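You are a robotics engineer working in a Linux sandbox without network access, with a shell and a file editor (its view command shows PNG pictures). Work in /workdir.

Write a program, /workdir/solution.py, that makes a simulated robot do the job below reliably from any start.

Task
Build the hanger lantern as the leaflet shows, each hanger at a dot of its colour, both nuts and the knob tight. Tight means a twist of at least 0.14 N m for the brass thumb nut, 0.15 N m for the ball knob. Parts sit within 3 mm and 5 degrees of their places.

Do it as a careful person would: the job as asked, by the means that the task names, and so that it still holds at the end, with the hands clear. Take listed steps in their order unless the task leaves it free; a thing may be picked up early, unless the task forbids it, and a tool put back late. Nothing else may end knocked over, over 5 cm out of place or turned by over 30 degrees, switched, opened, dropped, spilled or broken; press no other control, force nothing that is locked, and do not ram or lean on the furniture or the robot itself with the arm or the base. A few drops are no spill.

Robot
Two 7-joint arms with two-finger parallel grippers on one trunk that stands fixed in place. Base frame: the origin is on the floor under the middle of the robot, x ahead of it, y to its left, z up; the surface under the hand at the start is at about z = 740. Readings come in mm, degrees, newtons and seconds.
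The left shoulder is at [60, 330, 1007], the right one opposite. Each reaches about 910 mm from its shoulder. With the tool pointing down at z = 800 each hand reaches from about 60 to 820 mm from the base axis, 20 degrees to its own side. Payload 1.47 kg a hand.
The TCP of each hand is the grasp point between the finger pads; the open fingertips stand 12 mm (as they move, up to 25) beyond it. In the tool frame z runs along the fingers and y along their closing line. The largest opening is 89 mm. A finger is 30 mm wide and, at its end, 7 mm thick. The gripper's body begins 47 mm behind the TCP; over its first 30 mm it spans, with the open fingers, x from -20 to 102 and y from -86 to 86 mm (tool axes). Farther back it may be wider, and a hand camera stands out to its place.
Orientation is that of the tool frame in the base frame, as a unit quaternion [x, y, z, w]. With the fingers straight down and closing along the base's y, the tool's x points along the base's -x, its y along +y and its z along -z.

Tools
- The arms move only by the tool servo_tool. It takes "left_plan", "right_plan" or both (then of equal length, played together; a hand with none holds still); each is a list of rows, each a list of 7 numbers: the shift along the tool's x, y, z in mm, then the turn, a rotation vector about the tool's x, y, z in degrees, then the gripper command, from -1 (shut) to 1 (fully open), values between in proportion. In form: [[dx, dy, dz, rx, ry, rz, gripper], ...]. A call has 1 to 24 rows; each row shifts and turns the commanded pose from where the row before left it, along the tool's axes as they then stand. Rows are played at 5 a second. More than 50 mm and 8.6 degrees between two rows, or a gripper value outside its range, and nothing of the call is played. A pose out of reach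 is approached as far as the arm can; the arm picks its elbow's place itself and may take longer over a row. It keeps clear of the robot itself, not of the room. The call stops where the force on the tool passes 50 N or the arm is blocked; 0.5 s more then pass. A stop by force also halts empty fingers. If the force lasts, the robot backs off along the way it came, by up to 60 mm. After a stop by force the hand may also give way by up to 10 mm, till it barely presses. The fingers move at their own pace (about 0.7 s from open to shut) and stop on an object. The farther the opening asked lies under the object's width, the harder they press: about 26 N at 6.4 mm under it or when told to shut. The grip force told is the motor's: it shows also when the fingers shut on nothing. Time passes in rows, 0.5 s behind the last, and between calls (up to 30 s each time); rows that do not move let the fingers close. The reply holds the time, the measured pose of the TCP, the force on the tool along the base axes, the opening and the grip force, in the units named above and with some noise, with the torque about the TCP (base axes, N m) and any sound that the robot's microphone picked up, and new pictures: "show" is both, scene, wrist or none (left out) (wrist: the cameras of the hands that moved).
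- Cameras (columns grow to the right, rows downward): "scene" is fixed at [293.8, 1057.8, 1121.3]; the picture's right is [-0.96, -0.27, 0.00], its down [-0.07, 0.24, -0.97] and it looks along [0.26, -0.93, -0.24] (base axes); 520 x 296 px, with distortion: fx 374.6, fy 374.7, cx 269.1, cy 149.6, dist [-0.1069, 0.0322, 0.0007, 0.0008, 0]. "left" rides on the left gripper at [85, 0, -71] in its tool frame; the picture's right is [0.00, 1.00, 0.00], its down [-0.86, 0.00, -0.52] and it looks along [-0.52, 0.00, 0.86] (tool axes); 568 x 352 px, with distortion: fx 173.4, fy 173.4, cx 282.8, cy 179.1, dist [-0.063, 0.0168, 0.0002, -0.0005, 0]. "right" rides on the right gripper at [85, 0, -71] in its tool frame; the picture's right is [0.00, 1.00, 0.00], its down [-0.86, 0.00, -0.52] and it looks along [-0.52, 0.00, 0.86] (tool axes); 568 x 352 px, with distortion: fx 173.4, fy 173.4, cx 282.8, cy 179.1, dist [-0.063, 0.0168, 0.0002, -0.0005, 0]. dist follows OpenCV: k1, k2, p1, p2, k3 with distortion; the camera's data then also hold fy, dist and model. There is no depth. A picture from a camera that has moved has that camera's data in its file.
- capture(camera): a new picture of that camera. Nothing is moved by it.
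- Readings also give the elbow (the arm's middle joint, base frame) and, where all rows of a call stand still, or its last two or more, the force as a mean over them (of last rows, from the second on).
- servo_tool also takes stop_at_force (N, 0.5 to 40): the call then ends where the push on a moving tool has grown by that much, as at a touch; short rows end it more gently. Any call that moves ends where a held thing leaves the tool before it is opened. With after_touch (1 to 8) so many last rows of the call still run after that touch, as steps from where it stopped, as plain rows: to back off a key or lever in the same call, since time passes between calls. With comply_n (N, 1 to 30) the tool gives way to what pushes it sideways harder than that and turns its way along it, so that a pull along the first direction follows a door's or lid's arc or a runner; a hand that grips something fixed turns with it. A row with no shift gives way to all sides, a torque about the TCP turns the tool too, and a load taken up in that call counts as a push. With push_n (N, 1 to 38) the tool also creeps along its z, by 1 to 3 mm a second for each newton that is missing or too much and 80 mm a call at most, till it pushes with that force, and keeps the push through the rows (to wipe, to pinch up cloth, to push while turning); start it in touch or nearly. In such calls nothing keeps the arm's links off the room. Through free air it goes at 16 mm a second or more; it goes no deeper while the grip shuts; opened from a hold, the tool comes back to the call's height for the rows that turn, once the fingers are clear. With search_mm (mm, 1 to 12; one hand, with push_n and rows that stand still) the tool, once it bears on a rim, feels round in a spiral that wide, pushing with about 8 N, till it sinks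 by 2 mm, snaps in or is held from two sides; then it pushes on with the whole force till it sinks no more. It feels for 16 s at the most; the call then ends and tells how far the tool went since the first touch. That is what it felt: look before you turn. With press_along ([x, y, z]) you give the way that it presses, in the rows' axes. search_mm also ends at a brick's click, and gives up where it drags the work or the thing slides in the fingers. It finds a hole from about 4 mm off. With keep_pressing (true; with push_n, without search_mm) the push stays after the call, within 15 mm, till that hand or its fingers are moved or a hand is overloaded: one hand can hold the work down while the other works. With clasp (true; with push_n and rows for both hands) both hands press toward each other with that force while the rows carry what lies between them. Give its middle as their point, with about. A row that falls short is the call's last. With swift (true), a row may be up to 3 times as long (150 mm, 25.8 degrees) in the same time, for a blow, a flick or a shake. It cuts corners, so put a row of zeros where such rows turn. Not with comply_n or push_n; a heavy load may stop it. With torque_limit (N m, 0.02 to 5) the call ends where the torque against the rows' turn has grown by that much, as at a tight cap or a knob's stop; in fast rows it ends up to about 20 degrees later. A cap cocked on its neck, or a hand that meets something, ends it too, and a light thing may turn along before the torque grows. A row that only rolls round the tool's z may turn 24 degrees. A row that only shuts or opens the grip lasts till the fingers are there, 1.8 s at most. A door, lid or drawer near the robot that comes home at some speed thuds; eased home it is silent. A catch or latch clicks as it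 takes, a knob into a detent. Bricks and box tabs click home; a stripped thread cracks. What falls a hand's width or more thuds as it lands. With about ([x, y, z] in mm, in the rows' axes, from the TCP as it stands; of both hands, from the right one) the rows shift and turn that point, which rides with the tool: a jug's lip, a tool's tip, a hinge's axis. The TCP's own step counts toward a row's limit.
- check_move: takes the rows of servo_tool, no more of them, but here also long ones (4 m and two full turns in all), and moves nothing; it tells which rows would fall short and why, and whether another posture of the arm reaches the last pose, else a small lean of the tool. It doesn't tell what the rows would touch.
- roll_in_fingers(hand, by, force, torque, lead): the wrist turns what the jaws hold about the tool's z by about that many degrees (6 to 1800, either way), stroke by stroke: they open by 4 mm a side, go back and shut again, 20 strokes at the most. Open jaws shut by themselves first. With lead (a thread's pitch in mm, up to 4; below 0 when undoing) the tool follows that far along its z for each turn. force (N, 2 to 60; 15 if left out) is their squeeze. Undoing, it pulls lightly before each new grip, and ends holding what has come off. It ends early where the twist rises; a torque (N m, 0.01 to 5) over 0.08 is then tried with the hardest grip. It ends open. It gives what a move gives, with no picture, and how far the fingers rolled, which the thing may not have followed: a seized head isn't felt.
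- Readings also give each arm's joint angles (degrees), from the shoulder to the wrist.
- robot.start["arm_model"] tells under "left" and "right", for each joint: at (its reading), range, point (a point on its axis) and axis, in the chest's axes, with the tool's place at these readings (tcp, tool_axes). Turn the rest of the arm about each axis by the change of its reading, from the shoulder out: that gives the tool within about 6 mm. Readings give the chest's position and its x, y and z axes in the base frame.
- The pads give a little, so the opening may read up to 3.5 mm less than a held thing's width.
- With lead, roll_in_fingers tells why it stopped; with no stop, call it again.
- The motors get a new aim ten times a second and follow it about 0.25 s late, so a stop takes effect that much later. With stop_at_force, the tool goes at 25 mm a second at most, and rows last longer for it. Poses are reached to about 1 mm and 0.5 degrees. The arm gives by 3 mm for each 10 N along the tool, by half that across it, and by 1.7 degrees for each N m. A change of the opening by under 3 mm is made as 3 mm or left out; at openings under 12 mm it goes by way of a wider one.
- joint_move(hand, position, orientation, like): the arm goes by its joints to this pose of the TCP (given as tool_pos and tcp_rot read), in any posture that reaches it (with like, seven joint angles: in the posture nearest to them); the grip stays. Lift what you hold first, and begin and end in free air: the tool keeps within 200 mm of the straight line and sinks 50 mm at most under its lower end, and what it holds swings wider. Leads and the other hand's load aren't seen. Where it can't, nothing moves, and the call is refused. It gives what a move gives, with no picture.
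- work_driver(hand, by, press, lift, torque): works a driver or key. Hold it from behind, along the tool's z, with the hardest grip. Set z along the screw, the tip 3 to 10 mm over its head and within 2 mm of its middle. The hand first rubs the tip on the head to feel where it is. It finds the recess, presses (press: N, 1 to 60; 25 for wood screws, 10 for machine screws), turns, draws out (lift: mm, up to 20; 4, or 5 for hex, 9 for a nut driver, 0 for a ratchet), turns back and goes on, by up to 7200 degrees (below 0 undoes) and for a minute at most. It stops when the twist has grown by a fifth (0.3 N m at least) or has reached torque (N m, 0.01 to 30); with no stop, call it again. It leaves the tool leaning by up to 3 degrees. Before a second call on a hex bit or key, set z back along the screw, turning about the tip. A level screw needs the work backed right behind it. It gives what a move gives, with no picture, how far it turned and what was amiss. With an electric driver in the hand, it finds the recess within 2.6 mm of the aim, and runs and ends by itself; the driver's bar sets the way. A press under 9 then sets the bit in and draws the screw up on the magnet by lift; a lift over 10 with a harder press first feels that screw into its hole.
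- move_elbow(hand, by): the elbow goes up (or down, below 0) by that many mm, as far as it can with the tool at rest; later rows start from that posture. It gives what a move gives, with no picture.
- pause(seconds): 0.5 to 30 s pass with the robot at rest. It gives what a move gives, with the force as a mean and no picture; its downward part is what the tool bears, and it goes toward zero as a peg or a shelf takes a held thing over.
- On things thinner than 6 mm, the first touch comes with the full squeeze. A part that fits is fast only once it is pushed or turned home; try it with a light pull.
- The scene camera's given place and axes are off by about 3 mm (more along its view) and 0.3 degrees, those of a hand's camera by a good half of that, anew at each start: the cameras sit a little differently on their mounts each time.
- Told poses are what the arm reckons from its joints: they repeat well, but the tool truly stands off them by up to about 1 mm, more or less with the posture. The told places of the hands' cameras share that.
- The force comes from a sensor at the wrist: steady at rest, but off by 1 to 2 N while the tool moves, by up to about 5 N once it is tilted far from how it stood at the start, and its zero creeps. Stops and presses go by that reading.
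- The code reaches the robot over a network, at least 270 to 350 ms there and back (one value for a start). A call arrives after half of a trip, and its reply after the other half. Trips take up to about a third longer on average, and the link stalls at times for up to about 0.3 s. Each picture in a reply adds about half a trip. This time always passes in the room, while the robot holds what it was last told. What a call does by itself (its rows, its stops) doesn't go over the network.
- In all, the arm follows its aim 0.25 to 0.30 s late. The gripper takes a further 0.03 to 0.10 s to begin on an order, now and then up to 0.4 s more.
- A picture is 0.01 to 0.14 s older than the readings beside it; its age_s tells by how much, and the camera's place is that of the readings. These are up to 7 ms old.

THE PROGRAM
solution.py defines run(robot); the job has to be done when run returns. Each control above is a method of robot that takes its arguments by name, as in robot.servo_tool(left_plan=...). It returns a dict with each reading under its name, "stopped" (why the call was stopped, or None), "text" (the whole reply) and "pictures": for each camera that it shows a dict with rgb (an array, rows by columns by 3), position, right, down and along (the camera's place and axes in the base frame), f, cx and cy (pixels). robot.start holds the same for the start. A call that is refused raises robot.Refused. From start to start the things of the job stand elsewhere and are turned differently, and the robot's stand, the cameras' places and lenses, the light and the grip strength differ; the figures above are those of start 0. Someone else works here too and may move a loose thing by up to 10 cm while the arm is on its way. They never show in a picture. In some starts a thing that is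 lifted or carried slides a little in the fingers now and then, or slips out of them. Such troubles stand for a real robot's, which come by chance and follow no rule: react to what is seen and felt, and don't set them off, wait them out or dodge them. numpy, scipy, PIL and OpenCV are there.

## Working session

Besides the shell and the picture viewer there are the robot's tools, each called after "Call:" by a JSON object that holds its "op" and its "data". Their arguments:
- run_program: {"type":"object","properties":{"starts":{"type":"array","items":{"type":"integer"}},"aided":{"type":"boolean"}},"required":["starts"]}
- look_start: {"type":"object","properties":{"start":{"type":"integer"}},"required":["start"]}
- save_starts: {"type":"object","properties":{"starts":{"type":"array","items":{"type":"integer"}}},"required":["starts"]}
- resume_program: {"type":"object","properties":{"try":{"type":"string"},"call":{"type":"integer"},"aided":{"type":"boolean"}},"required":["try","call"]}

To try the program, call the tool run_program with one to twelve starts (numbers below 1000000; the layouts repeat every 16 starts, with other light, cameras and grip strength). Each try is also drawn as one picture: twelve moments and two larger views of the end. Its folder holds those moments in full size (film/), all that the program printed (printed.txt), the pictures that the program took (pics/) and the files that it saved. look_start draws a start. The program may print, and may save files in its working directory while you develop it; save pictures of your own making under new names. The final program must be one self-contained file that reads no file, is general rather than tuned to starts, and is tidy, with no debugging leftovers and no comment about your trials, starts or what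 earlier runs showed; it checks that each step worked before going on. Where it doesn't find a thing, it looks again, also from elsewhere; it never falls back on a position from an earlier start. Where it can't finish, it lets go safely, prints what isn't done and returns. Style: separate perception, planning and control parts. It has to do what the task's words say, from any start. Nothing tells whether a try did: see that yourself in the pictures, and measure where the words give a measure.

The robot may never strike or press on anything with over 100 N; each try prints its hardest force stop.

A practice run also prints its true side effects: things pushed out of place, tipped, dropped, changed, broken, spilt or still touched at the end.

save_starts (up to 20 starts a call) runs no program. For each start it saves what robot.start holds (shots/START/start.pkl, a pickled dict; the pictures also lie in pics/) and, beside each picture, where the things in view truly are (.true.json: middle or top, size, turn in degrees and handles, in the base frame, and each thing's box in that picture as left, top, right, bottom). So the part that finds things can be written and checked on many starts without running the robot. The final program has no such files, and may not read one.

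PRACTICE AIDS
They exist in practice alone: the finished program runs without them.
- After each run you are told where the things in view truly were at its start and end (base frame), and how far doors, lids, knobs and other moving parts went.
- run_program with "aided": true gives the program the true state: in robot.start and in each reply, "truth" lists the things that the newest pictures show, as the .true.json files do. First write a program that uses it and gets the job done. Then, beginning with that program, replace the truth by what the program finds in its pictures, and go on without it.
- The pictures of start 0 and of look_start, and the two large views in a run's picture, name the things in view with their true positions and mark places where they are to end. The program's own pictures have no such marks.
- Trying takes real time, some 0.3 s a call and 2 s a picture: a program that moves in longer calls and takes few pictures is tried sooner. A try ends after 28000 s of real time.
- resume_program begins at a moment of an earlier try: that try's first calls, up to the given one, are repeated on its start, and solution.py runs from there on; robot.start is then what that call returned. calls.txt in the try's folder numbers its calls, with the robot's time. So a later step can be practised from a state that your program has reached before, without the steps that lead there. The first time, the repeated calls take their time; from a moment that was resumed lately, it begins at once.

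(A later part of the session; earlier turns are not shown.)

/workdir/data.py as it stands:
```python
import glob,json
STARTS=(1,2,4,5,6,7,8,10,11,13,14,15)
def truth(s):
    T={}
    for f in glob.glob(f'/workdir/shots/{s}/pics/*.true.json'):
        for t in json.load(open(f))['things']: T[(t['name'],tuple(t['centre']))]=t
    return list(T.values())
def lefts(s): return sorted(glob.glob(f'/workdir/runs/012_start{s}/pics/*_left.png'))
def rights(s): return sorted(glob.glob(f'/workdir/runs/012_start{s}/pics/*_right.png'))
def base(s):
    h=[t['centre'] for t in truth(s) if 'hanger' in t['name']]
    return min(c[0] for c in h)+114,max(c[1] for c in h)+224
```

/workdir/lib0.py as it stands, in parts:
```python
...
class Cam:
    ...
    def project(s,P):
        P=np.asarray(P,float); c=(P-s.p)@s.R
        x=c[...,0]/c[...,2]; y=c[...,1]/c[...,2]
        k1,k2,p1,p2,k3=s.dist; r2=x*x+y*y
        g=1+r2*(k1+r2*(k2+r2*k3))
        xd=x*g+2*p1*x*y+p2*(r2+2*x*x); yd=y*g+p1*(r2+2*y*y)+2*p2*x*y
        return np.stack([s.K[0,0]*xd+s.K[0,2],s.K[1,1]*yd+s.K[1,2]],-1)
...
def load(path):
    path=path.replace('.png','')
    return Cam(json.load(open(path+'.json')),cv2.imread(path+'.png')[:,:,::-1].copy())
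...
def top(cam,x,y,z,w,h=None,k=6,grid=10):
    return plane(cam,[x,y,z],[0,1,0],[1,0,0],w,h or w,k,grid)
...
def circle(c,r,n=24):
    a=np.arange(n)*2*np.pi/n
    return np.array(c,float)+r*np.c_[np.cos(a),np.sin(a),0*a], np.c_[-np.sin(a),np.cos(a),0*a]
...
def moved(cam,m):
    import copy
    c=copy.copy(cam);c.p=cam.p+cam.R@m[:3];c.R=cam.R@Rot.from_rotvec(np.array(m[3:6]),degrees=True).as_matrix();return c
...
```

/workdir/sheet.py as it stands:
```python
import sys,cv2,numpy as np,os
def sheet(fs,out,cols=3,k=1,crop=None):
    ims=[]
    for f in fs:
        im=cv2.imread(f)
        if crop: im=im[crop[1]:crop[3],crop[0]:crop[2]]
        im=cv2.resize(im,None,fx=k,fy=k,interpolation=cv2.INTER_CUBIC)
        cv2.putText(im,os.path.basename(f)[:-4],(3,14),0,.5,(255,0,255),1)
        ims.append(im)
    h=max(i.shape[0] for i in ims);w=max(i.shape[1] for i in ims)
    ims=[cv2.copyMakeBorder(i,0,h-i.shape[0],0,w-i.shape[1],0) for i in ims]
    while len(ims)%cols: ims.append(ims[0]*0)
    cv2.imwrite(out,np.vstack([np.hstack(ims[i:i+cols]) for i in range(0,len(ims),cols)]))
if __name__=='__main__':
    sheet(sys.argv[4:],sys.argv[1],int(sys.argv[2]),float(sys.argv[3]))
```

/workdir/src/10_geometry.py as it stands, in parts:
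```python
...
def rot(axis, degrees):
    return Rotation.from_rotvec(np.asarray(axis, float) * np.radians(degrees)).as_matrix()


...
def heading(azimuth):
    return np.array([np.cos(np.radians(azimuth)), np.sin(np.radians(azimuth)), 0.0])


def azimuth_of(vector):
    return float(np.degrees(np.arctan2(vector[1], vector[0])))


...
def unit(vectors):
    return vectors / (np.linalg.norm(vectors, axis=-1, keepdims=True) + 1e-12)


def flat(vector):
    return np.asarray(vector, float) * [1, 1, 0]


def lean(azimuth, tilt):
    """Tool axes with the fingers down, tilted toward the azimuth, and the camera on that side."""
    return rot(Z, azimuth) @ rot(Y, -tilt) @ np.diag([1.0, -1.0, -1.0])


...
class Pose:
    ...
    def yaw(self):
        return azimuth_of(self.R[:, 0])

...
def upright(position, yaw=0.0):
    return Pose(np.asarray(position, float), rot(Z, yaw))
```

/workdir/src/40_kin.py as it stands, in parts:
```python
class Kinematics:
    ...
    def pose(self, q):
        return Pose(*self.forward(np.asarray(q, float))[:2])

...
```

View /workdir/v/a.png

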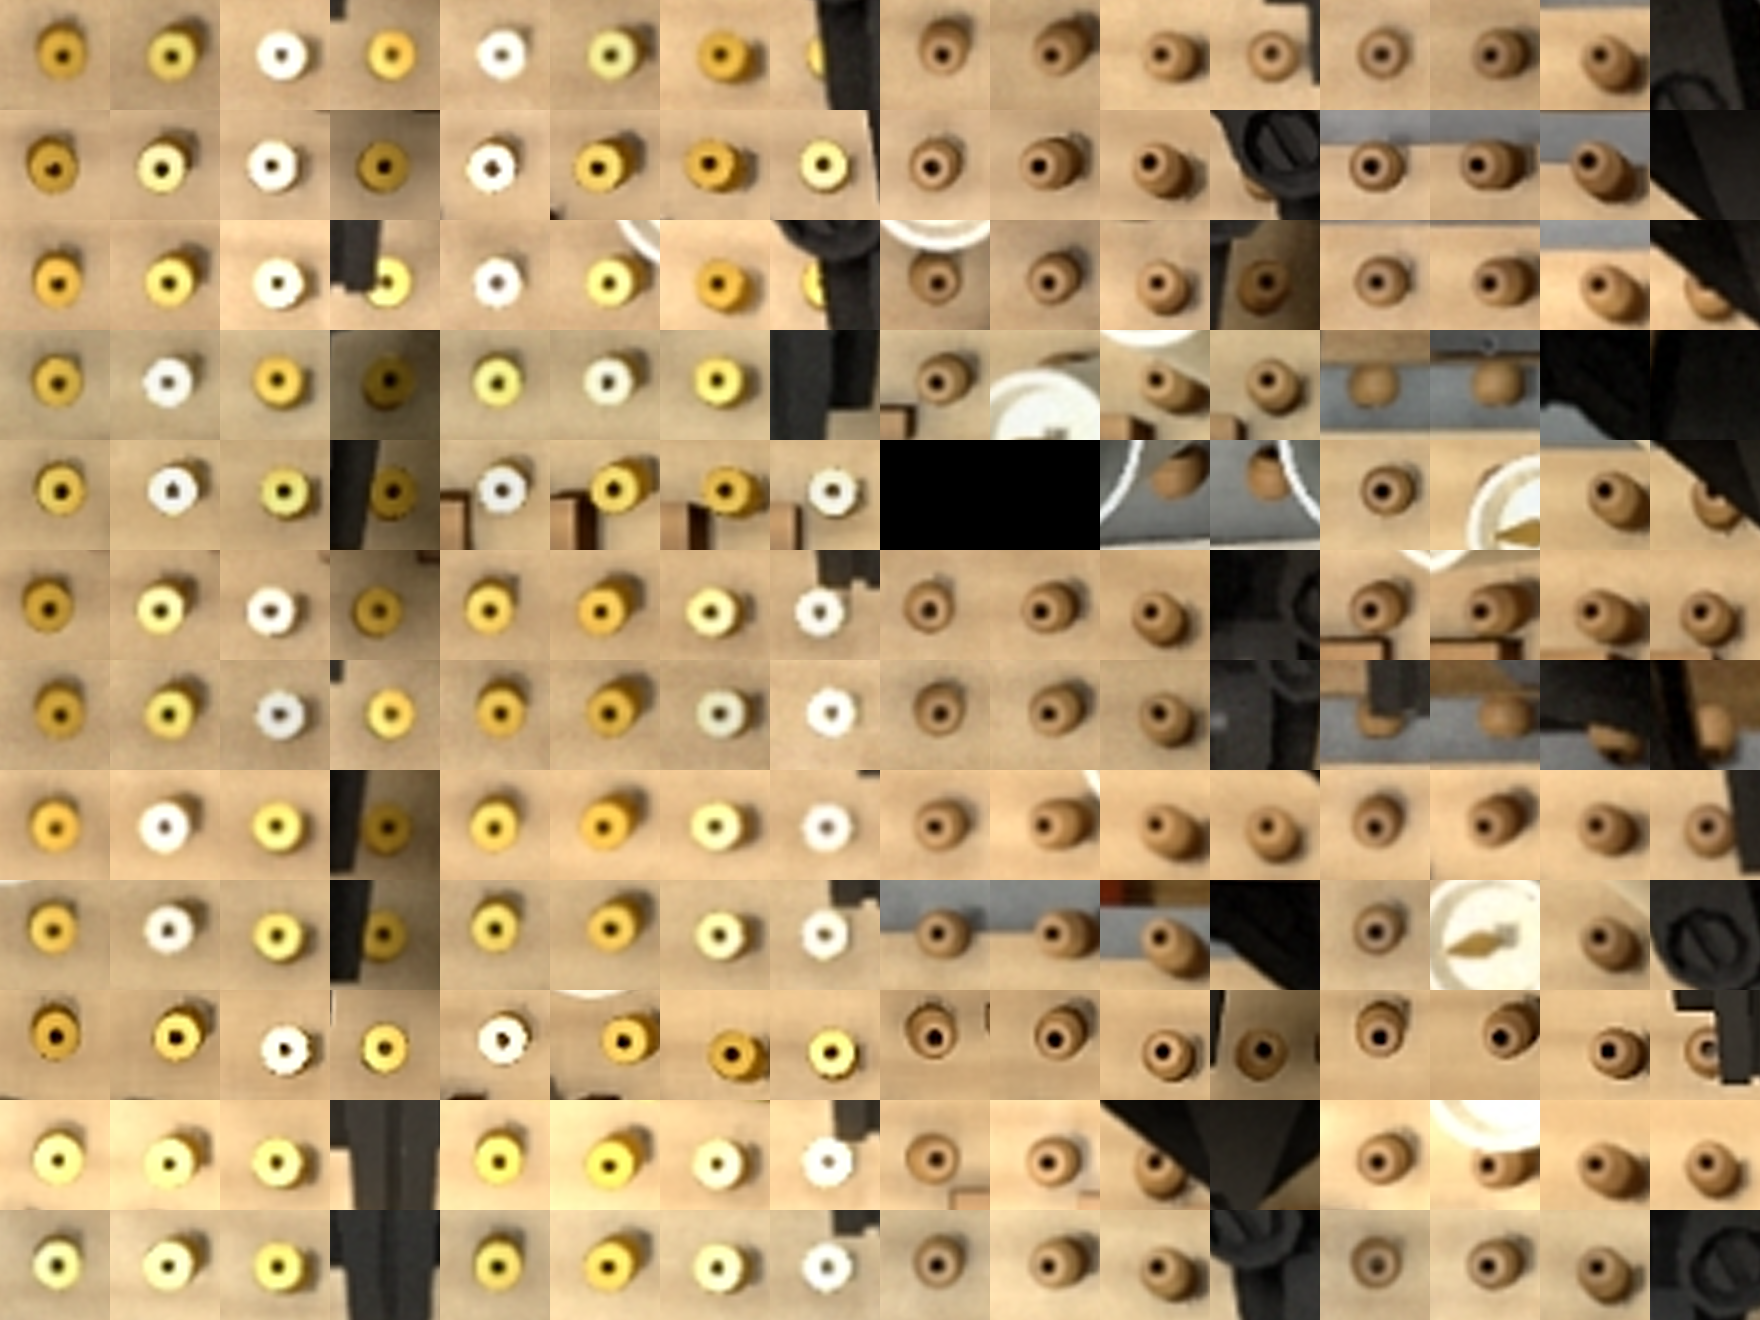

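View /workdir/v/b.png

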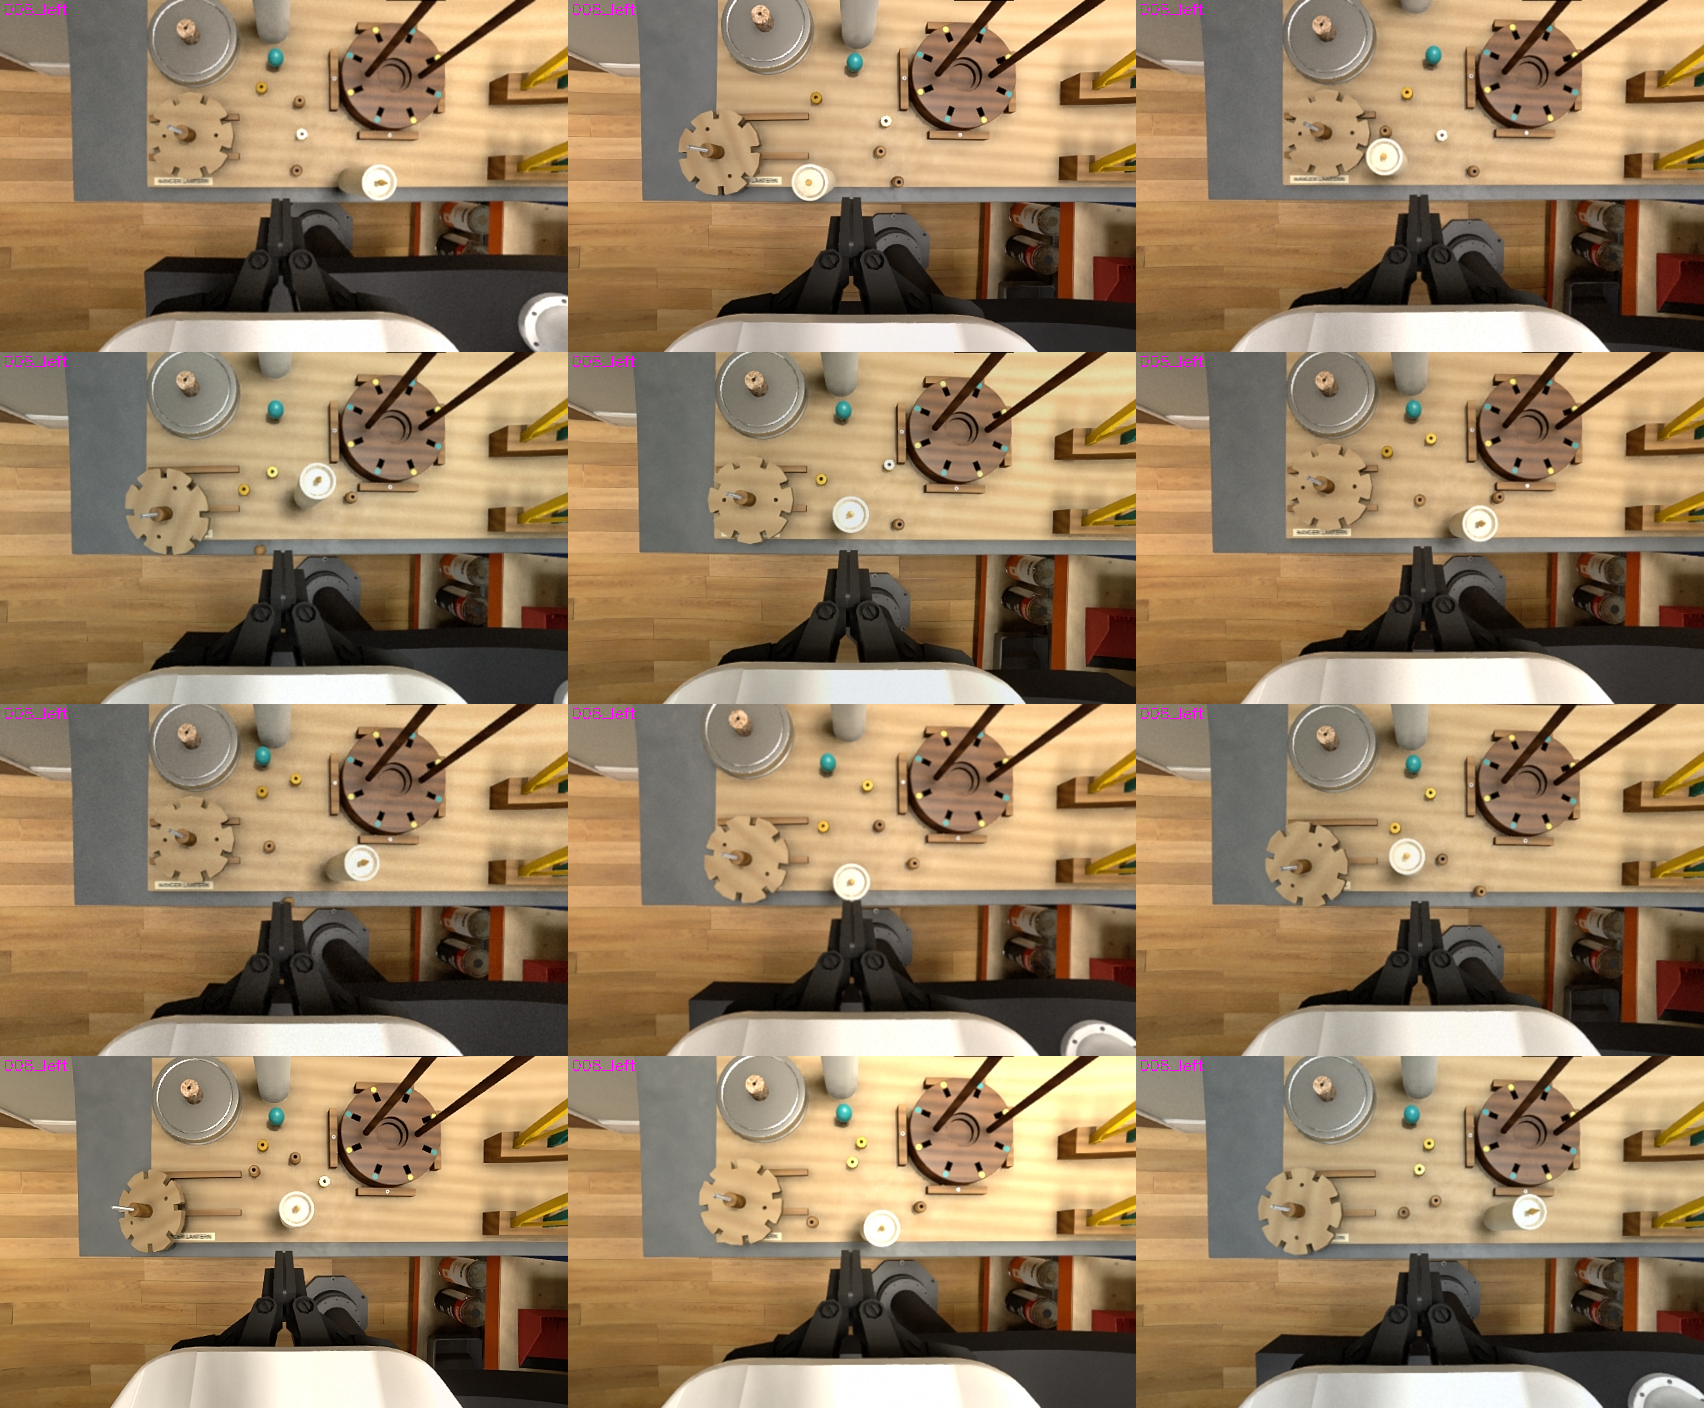

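```bash
cd /workdir; python - <<'E'
from data import *
import pickle
for s in range(16):
    print(s,base(s),[(t['name'],t['centre'],t['size'],t['yaw'],t['tilt'],t['foot_top_z']) for t in truth(s) if t['tilt']>2])
for s in range(16):
    st=pickle.load(open(f'shots/{s}/start.pkl','rb'))
    for c in ('left','right','scene'):
        p=st['pictures'][c]
        if c!='scene' or s in(0,13): print(s,c,round(p['f']),round(p['cx']),round(p['cy']),p['dist'],p.get('model'),p['rgb'].shape,end=' | ')
    print()
E
```

```text
0 (567.0, 4.0) []
1 (517.0, 4.0) []
2 (617.0, 54.0) []
3 (567.0, 4.0) []
4 (667.0, 104.0) []
5 (567.0, 54.0) [('wooden bead', [359.0, 284.0, 750.0], [21.0, 21.0, 16.0], 91.0, 90, [738.0, 763.0]), ('slotted disc', [421.0, 444.0, 789.0], [152.0, 152.0, 66.0], 155.0, 9, [741.0, 838.0])]
6 (667.0, -46.0) [('wooden bead', [852.0, 120.0, 750.0], [21.0, 21.0, 16.0], -94.0, 90, [738.0, 763.0])]
7 (567.0, 104.0) []
8 (567.0, 104.0) [('wooden bead', [359.0, 284.0, 750.0], [21.0, 21.0, 16.0], -89.0, 90, [736.0, 765.0])]
9 (567.0, 54.0) []
10 (567.0, -46.0) []
11 (667.0, 104.0) [('slotted disc', [519.0, 494.0, 789.0], [152.0, 152.0, 66.0], -39.0, 9, [739.0, 839.0])]
12 (617.0, 54.0) []
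13 (667.0, 104.0) [('slotted disc', [535.0, 543.0, 789.0], [152.0, 152.0, 66.0], 117.0, 13, [734.0, 844.0])]
14 (567.0, 104.0) []
15 (567.0, -46.0) []
0 left 173 283 179 [-0.063   0.0168  0.0002 -0.0005  0.    ] radial (352, 568, 3) | 0 right 173 283 179 [-0.063   0.0168  0.0002 -0.0005  0.    ] radial (352, 568, 3) | 0 scene 375 269 150 [-0.1069  0.0322  0.0007  0.0008  0.    ] radial (296, 520, 3) | 
1 left 173 283 179 [-0.063   0.0168  0.0002 -0.0005  0.    ] radial (352, 568, 3) | 1 right 173 283 179 [-0.063   0.0168  0.0002 -0.0005  0.    ] radial (352, 568, 3) | 
2 left 173 283 179 [-0.063   0.0168  0.0002 -0.0005  0.    ] radial (352, 568, 3) | 2 right 173 283 179 [-0.063   0.0168  0.0002 -0.0005  0.    ] radial (352, 568, 3) | 
3 left 173 283 179 [-0.063   0.0168  0.0002 -0.0005  0.    ] radial (352, 568, 3) | 3 right 173 283 179 [-0.063   0.0168  0.0002 -0.0005  0.    ] radial (352, 568, 3) | 
4 left 173 283 179 [-0.063   0.0168  0.0002 -0.0005  0.    ] radial (352, 568, 3) | 4 right 173 283 179 [-0.063   0.0168  0.0002 -0.0005  0.    ] radial (352, 568, 3) | 
5 left 173 283 179 [-0.063   0.0168  0.0002 -0.0005  0.    ] radial (352, 568, 3) | 5 right 173 283 179 [-0.063   0.0168  0.0002 -0.0005  0.    ] radial (352, 568, 3) | 
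6 left 173 283 179 [-0.063   0.0168  0.0002 -0.0005  0.    ] radial (352, 568, 3) | 6 right 173 283 179 [-0.063   0.0168  0.0002 -0.0005  0.    ] radial (352, 568, 3) | 
7 left 173 283 179 [-0.063   0.0168  0.0002 -0.0005  0.    ] radial (352, 568, 3) | 7 right 173 283 179 [-0.063   0.0168  0.0002 -0.0005  0.    ] radial (352, 568, 3) | 
8 left 173 283 179 [-0.063   0.0168  0.0002 -0.0005  0.    ] radial (352, 568, 3) | 8 right 173 283 179 [-0.063   0.0168  0.0002 -0.0005  0.    ] radial (352, 568, 3) | 
9 left 173 283 179 [-0.063   0.0168  0.0002 -0.0005  0.    ] radial (352, 568, 3) | 9 right 173 283 179 [-0.063   0.0168  0.0002 -0.0005  0.    ] radial (352, 568, 3) | 
10 left 173 283 179 [-0.063   0.0168  0.0002 -0.0005  0.    ] radial (352, 568, 3) | 10 right 173 283 179 [-0.063   0.0168  0.0002 -0.0005  0.    ] radial (352, 568, 3) | 
11 left 173 283 179 [-0.063   0.0168  0.0002 -0.0005  0.    ] radial (352, 568, 3) | 11 right 173 283 179 [-0.063   0.0168  0.0002 -0.0005  0.    ] radial (352, 568, 3) | 
12 left 173 283 179 [-0.063   0.0168  0.0002 -0.0005  0.    ] radial (352, 568, 3) | 12 right 173 283 179 [-0.063   0.0168  0.0002 -0.0005  0.    ] radial (352, 568, 3) | 
13 left 173 283 179 [-0.063   0.0168  0.0002 -0.0005  0.    ] radial (352, 568, 3) | 13 right 173 283 179 [-0.063   0.0168  0.0002 -0.0005  0.    ] radial (352, 568, 3) | 13 scene 346 269 150 [-0.1069  0.0322  0.0007  0.0008  0.    ] radial (296, 520, 3) | 
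14 left 173 283 179 [-0.063   0.0168  0.0002 -0.0005  0.    ] radial (352, 568, 3) | 14 right 173 283 179 [-0.063   0.0168  0.0002 -0.0005  0.    ] radial (352, 568, 3) | 
15 left 173 283 179 [-0.063   0.0168  0.0002 -0.0005  0.    ] radial (352, 568, 3) | 15 right 173 283 179 [-0.063   0.0168  0.0002 -0.0005  0.    ] radial (352, 568, 3) | 
```

```bash
cd /workdir
python - <<'E'
from data import *
for s in (11,13):
    for f in lefts(s)[1:4]: print(s,open(f[:-3]+'json').read().replace('\n','').replace(' ',''))
E
python - <<'E'
import pickle
for s in (11,13):
    st=pickle.load(open(f'/workdir/shots/{s}/start.pkl','rb'))
    print({k:v for k,v in st['pictures']['left'].items() if k!='rgb'});print(st['left_tool_pos'],st['left_tcp_rot'])
E
python sheet.py v/a.png 2 1.5 $(ls runs/012_start13/pics/*_left.png | sed -n 3,6p)
```

```text
11 {"position":[492.2,114.4,1184.3],"right":[-0.4975,-0.8675,-0.0019],"down":[-0.8093,0.4634,0.3609],"along":[-0.3121,0.1811,-0.9326],"f":173.4,"cx":282.8,"cy":179.1,"fy":173.4,"dist":[-0.063,0.0168,0.0002,-0.0005,0],"model":"radial","age_s":0.03}
11 {"position":[497.4,294.2,1059.9],"right":[0.0047,-1.0,0.0004],"down":[-0.9998,-0.0047,0.0192],"along":[-0.0192,-0.0005,-0.9998],"f":173.4,"cx":282.8,"cy":179.1,"fy":173.4,"dist":[-0.063,0.0168,0.0002,-0.0005,0],"model":"radial","age_s":0.039}
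11 {"position":[496.6,453.9,1059.7],"right":[0.0021,-1.0,0.0006],"down":[-0.9999,-0.0021,0.0157],"along":[-0.0157,-0.0006,-0.9999],"f":173.4,"cx":282.8,"cy":179.1,"fy":173.4,"dist":[-0.063,0.0168,0.0002,-0.0005,0],"model":"radial","age_s":0.057}
13 {"position":[491.7,113.6,1184.5],"right":[-0.4996,-0.8663,-0.0033],"down":[-0.8086,0.465,0.3605],"along":[-0.3107,0.1828,-0.9328],"f":173.4,"cx":282.8,"cy":179.1,"fy":173.4,"dist":[-0.063,0.0168,0.0002,-0.0005,0],"model":"radial","age_s":0.043}
13 {"position":[497.1,293.6,1059.9],"right":[0.002,-1.0,-0.0025],"down":[-0.9998,-0.0021,0.0203],"along":[-0.0203,0.0024,-0.9998],"f":173.4,"cx":282.8,"cy":179.1,"fy":173.4,"dist":[-0.063,0.0168,0.0002,-0.0005,0],"model":"radial","age_s":0.055}
13 {"position":[496.6,453.7,1059.6],"right":[-0.0019,-1.0,-0.001],"down":[-0.9998,0.0019,0.0177],"along":[-0.0177,0.0009,-0.9999],"f":173.4,"cx":282.8,"cy":179.1,"fy":173.4,"dist":[-0.063,0.0168,0.0002,-0.0005,0],"model":"radial","age_s":0.027}
{'position': array([ 340. ,  183.1, 1119.1]), 'right': array([-3.e-04,  1.e+00, -7.e-04]), 'down': array([8.555e-01, 7.000e-04, 5.178e-01]), 'along': array([ 5.178e-01, -5.000e-04, -8.555e-01]), 'f': 173.4, 'cx': 282.8, 'cy': 179.1, 'fy': 173.4, 'dist': array([-0.063 ,  0.0168,  0.0002, -0.0005,  0.    ]), 'model': 'radial', 'age_s': 0.052}
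[425.1, 182.8, 1048.4] [0.001, 1.0, 0.0, 0.0]
{'position': array([ 268.7,  168. , 1216.8]), 'right': array([-2.8e-03,  1.0e+00,  1.0e-04]), 'down': array([0.8566, 0.0023, 0.5159]), 'along': array([ 0.5159,  0.0016, -0.8566]), 'f': 173.4, 'cx': 282.8, 'cy': 179.1, 'fy': 173.4, 'dist': array([-0.063 ,  0.0168,  0.0002, -0.0005,  0.    ]), 'model': 'radial', 'age_s': 0.049}
[353.5, 168.4, 1146.1] [0.0, 1.0, 0.0, -0.001]
```

View /workdir/v/a.png

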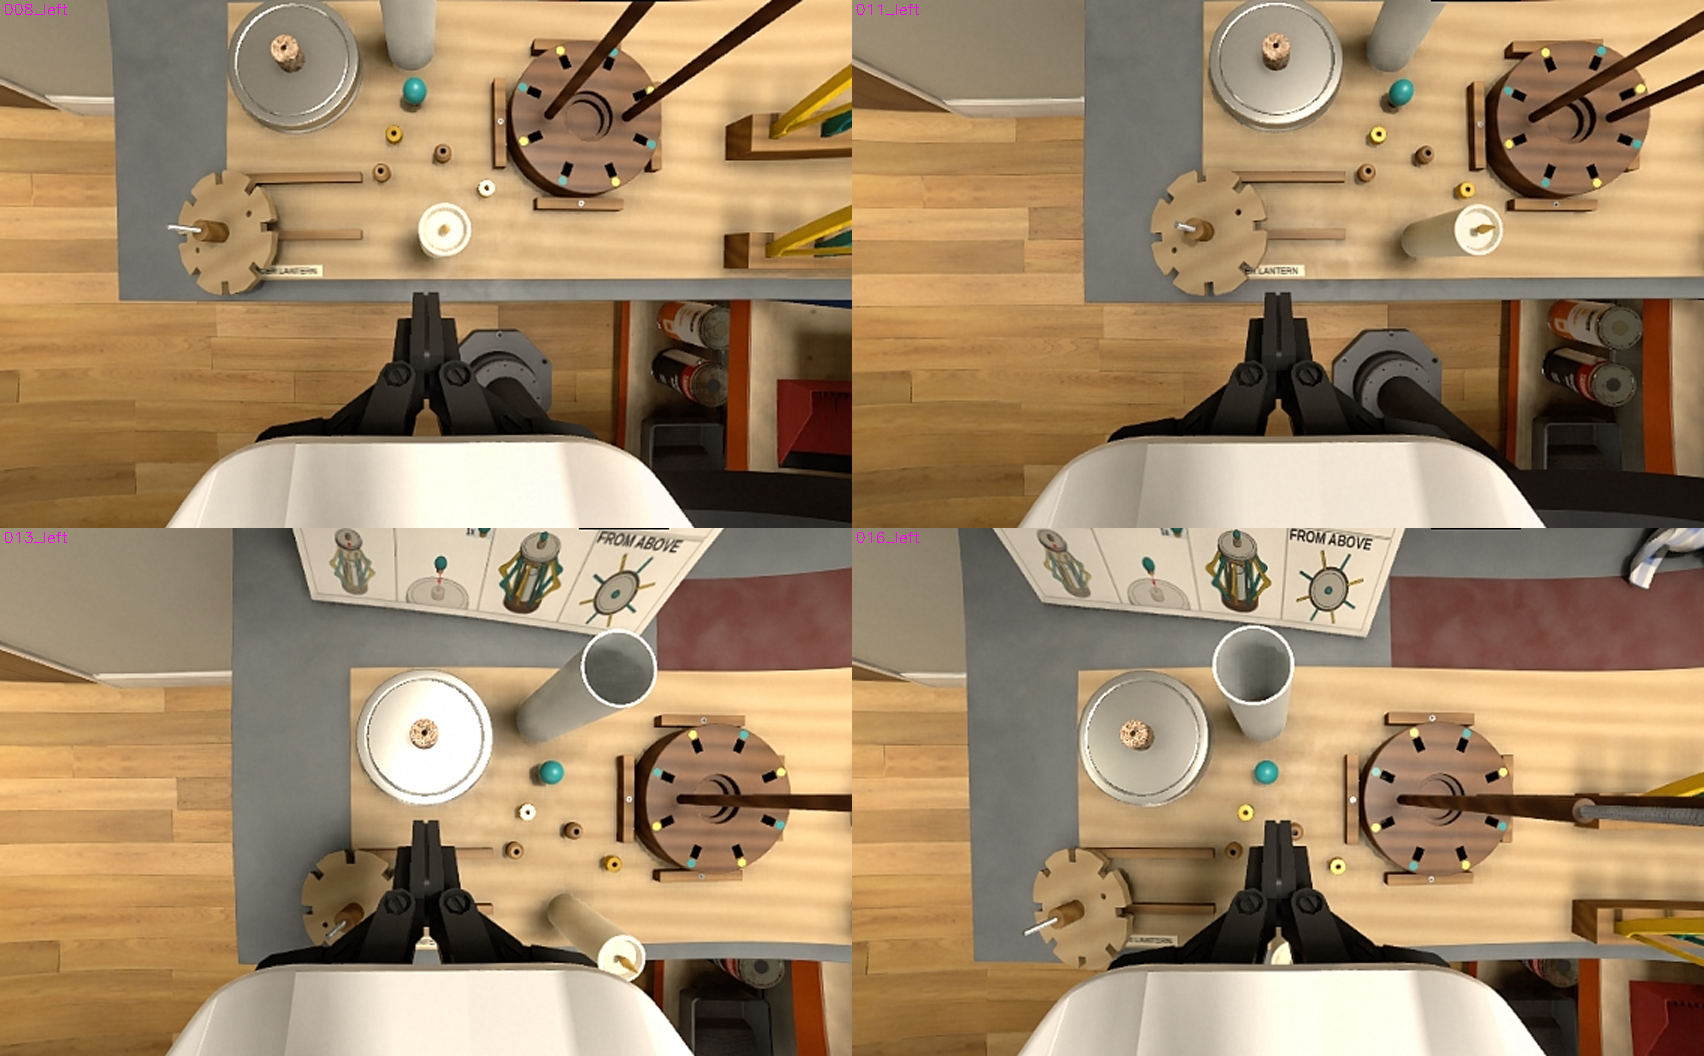

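```bash
cd /workdir; cat > m4.py <<'E'
from lib0 import *
from data import *
import copy,sys
np.set_printoptions(precision=2,suppress=True,linewidth=200)
def blob(c,P,r):
    # darkest/brightest spot near the projected point
    uv=c.project(P);g=cv2.GaussianBlur(c.rgb[...,:2].astype(np.float32).mean(2),(0,0),1.0)-cv2.GaussianBlur(c.rgb[...,:2].astype(np.float32).mean(2),(0,0),3)
    x,y=np.round(uv).astype(int)
    if not(8<x<560 and 8<y<300):return None
    w=r*g[y-7:y+8,x-7:x+8];j,i=np.unravel_index(w.argmax(),w.shape)
    if w.max()<14 or not(0<i<14 and 0<j<14):return None
    sub=lambda a,b,c:(a-c)/(2*(a-2*b+c))
    return np.array([x-7+i+sub(*w[j,i-1:i+2]),y-7+j+sub(*w[j-1:j+2,i])])
for s in STARTS:
    cams=[load(f) for f in lefts(s)[-4:]];B=np.array([*base(s),0])+[.3,.3,0]
    pts=[(B+[82*np.cos(a),82*np.sin(a),777],1) for a in np.radians(22.5+45*np.arange(8))]
    pts+=[(np.array([*t['centre'][:2],t['foot_top_z'][1]]),-1) for t in truth(s) if ('nut' in t['name'] or 'bead' in t['name'] or 'lid' in t['name']) and t['tilt']<2]
    obs=[(c,P,blob(c,P,r)) for c in cams for P,r in pts];obs=[o for o in obs if o[2] is not None]
    def res(x,n):
        out=[]
        for c,P,uv in obs:
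            m=moved(c,x[:6]);m.K=c.K.copy();m.K[0,0]*=1+x[6]/100;m.K[1,1]*=1+x[6]/100;m.dist=c.dist+[x[7]/100,0,0,0,0]
            out+=list(m.project(P)-uv)
        return np.r_[np.array(out)/.3,x/np.array([2,2,2,.2,.2,.2,n,n])]
    for n in (1e-3,3):
        o=least_squares(res,np.zeros(8),args=(n,),loss='cauchy');print(s,len(obs),o.x,np.median(np.abs(o.fun[:-8]))*.3)
E
python m4.py
```

```text
1 48 [ 1.49 -0.29  0.83 -0.02  0.22  0.12  0.   -0.  ] 0.28534377867848093
1 48 [ 1.76 -0.47  0.03 -0.06  0.17  0.11  0.31 -0.06] 0.26715595679024773
2 51 [-0.38  1.03  2.36  0.06 -0.05 -0.08  0.   -0.  ] 0.2699188790347762
2 51 [-0.26  0.9  -0.02  0.03 -0.07 -0.08  0.73  0.06] 0.2507990427732949
4 44 [-1.03  3.28  1.16  0.01  0.4   0.08  0.   -0.  ] 0.27604027416947474
4 44 [-0.94  3.14 -0.66 -0.01  0.39  0.09  0.59  0.02] 0.2635260113727469
5 44 [-0.09  0.07  1.5   0.2   0.31 -0.03  0.    0.  ] 0.2935833239768897
5 44 [-0.56  0.35 -0.78  0.25  0.39 -0.02  0.72  0.16] 0.2960825498089008
6 45 [ 1.44 -0.26 -0.22  0.18  0.31 -0.12  0.   -0.  ] 0.3133055523247208
6 45 [ 1.5  -0.3  -0.48  0.17  0.31 -0.12  0.09 -0.01] 0.31198258167191284
7 46 [-2.1   2.75 -0.69  0.04  0.    0.01  0.   -0.  ] 0.22472908003774705
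7 46 [-1.95  2.68 -0.83  0.02 -0.03  0.01  0.07 -0.04] 0.22898148382350314
8 43 [ 1.4  -0.14  0.47  0.04  0.17 -0.01  0.   -0.  ] 0.326277910110548
8 43 [ 1.58 -0.23 -0.57  0.03  0.14 -0.01  0.42 -0.07] 0.290908794028951
10 45 [-0.03  1.61  0.92  0.11  0.11 -0.14  0.   -0.  ] 0.2160577034001321
10 45 [ 0.32  1.32 -0.04  0.05  0.05 -0.15  0.38 -0.09] 0.20548000521897336
11 47 [-1.06  1.49 -2.92  0.37  0.17  0.    0.   -0.  ] 0.20125017900382147
11 47 [-0.88  1.26 -5.84  0.32  0.14 -0.    0.89  0.03] 0.18458311546039852
13 42 [-0.09  1.45 -7.79  0.11  0.19  0.17  0.   -0.  ] 0.2299390809779993
13 42 [ 0.25  1.28 -1.09  0.09  0.13  0.17 -2.17 -0.08] 0.2443706828607759
14 41 [ 0.58  2.69 -0.02  0.05  0.05  0.25  0.   -0.  ] 0.30227577540865275
14 41 [ 0.91  2.54 -1.16  0.01 -0.    0.25  0.46 -0.09] 0.2906522374053111
15 46 [-0.7   1.12  0.34  0.09  0.31  0.05  0.   -0.  ] 0.23817099644507778
15 46 [-0.25  0.87 -0.5   0.04  0.23  0.04  0.34 -0.11] 0.24793582093332844
```

```bash
cd /workdir
cat > src/20_solids.py <<'E'


@dataclass(frozen=True, eq=False)
class Solid:
    """A box, or a cylinder along z, given by its middle and half its size."""

    pose: Pose
    half: np.ndarray
    round: bool = False

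    def at(self, pose):
        return replace(self, pose=pose @ self.pose)

    def distance(self, points):
        local = np.abs(self.pose.inv @ points)
        if self.round:
            local[..., 0], local[..., 1] = np.hypot(local[..., 0], local[..., 1]), -1e3
        over = local - self.half
        return np.linalg.norm(np.maximum(over, 0), axis=-1) + np.minimum(over.max(-1), 0)

    def hides(self, eye, points, grown):
        """Whether the solid, grown by so much, stands between the eye and each of the points."""
        origin, half = self.pose.inv @ eye, self.half + grown
        ray = (points - eye) @ self.pose.R + 1e-9
        low, high = np.sort([(-half - origin) / ray, (half - origin) / ray], axis=0)
        enter, leave = np.maximum(low.max(-1), 0), np.minimum(high.min(-1), 1)
        if self.round:
            square = (ray[..., :2] ** 2).sum(-1)
            nearest = -(ray[..., :2] @ origin[:2]) / square
            chord = np.sqrt(np.maximum(nearest ** 2 - (origin[:2] @ origin[:2] - half[0] ** 2) / square, 0))
            enter, leave = np.maximum(enter, nearest - chord), np.minimum(leave, nearest + chord)
        return enter < leave

    def skin(self, step):
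        """Points on the surface, no farther apart than the step."""
        grid = np.stack(np.meshgrid(*[np.linspace(-1, 1, int(np.ceil(2 * h / step)) + 1) for h in self.half]), -1)
        grid = grid[np.abs(grid).max(-1) == 1]
        if self.round:
            grid[:, :2] = unit(grid[:, :2]) * np.abs(grid[:, :2]).max(-1, keepdims=True)
        return self.pose @ (grid * self.half)


def box(xs, ys, zs):
    low, high = np.sort([xs, ys, zs], axis=1).T
    return Solid(Pose((low + high) / 2), (high - low) / 2)


def drum(radius, low, high, at=(0, 0)):
    return Solid(upright([*at, (low + high) / 2]), np.array([radius, radius, (high - low) / 2]), True)


def ring(radius, z, at=(0, 0), step=4.0):
    """Edge marks round a level circle. A mark is a point and the edge's direction there."""
    angles = np.linspace(0, 2 * np.pi, int(np.clip(2 * np.pi * radius / step, 10, 64)), endpoint=False)
    out = np.stack([np.cos(angles), np.sin(angles), 0 * angles], -1)
    return np.stack([radius * out + [*at, z], np.cross(Z, out)], 1)


def lines(*corners, step=4.0):
    """Edge marks along straight lines from corner to corner."""
    marks = []
    for a, b in zip(np.array(corners[:-1], float), np.array(corners[1:], float)):
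        count = int(np.clip(np.linalg.norm(b - a) / step, 1, 10))
        marks += [(a + (b - a) * (i + 1) / (count + 1), unit(b - a)) for i in range(count)]
    return np.array(marks)


def carried(marks, pose):
    return np.stack([pose @ marks[:, 0], marks[:, 1] @ pose.R.T], 1)


@dataclass(frozen=True, eq=False)
class Shape:
    """What a thing looks like and the room it takes, in its own frame.

    Sharp edges are listed. The flanks of posts and the rims of balls follow from where the eye is.
    """

    edges: tuple = ()
    posts: tuple = ()
    balls: tuple = ()
    bulk: tuple = ()

    @property
    def solids(self):
        return [*self.posts, *self.bulk]

    def outline(self, eye):
        """The edge marks that the thing itself doesn't hide from the eye."""
        marks = list(self.edges)
        for post in self.posts:
            away = flat(eye - post.pose.p)
            share = post.half[0] / (np.linalg.norm(away) + 1e-9)
            for side in (-1, 1) if share < 0.7 else ():
                flank = post.pose.p + post.half[0] * heading(azimuth_of(away) + side * np.degrees(np.arccos(share)))
                marks.append(lines(flank - post.half[2] * Z, flank + post.half[2] * Z))
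        for radius, z, (low, high) in self.balls:
            toward = unit(eye - z * Z)
            share = radius / np.linalg.norm(eye - z * Z)
            facing = Pose(z * Z + share * radius * toward, pointing(toward))
            rim = carried(ring(radius * np.sqrt(1 - share ** 2), 0, step=2.5), facing)
            marks.append(rim[(rim[:, 0, 2] > low) & (rim[:, 0, 2] < high)])
        marks = np.concatenate(marks)
        return marks[~hidden(eye, marks[:, 0], self.solids, -0.4)]


def hidden(eye, points, solids, grown):
    return np.any([np.zeros(points.shape[:-1], bool)] + [solid.hides(eye, points, grown) for solid in solids], 0)
E
python - <<'E'
s=open('/workdir/src/10_geometry.py').read()
s=s.replace('''def lean(azimuth, tilt):''','''def pointing(axis):
    """The least turn that takes z to the axis."""
    return rot(unit(np.cross(Z, axis) + 1e-9 * X), np.degrees(np.arccos(np.clip(axis[2], -1, 1))))


def lean(azimuth, tilt):''')
open('/workdir/src/10_geometry.py','w').write(s)
E
cat > m5.py <<'E'
from lib0 import *
from data import *
c=load('runs/013_start0/pics/135_right');c2=load('runs/013_start0/pics/131_right')
a=top(c2,568,5.5,979,170,k=5.2,grid=0)
import glob
im=cv2.imread('runs/012_start1/pics/005_left.png')[170:330,190:380]
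im=(255*(im/255.)**.55).astype(np.uint8)
b=cv2.resize(im,(int(190*884/160),884),interpolation=cv2.INTER_CUBIC)
cv2.imwrite('v/a.png',np.hstack([a,b]))
E
python m5.py
```

```text
(no output)
```

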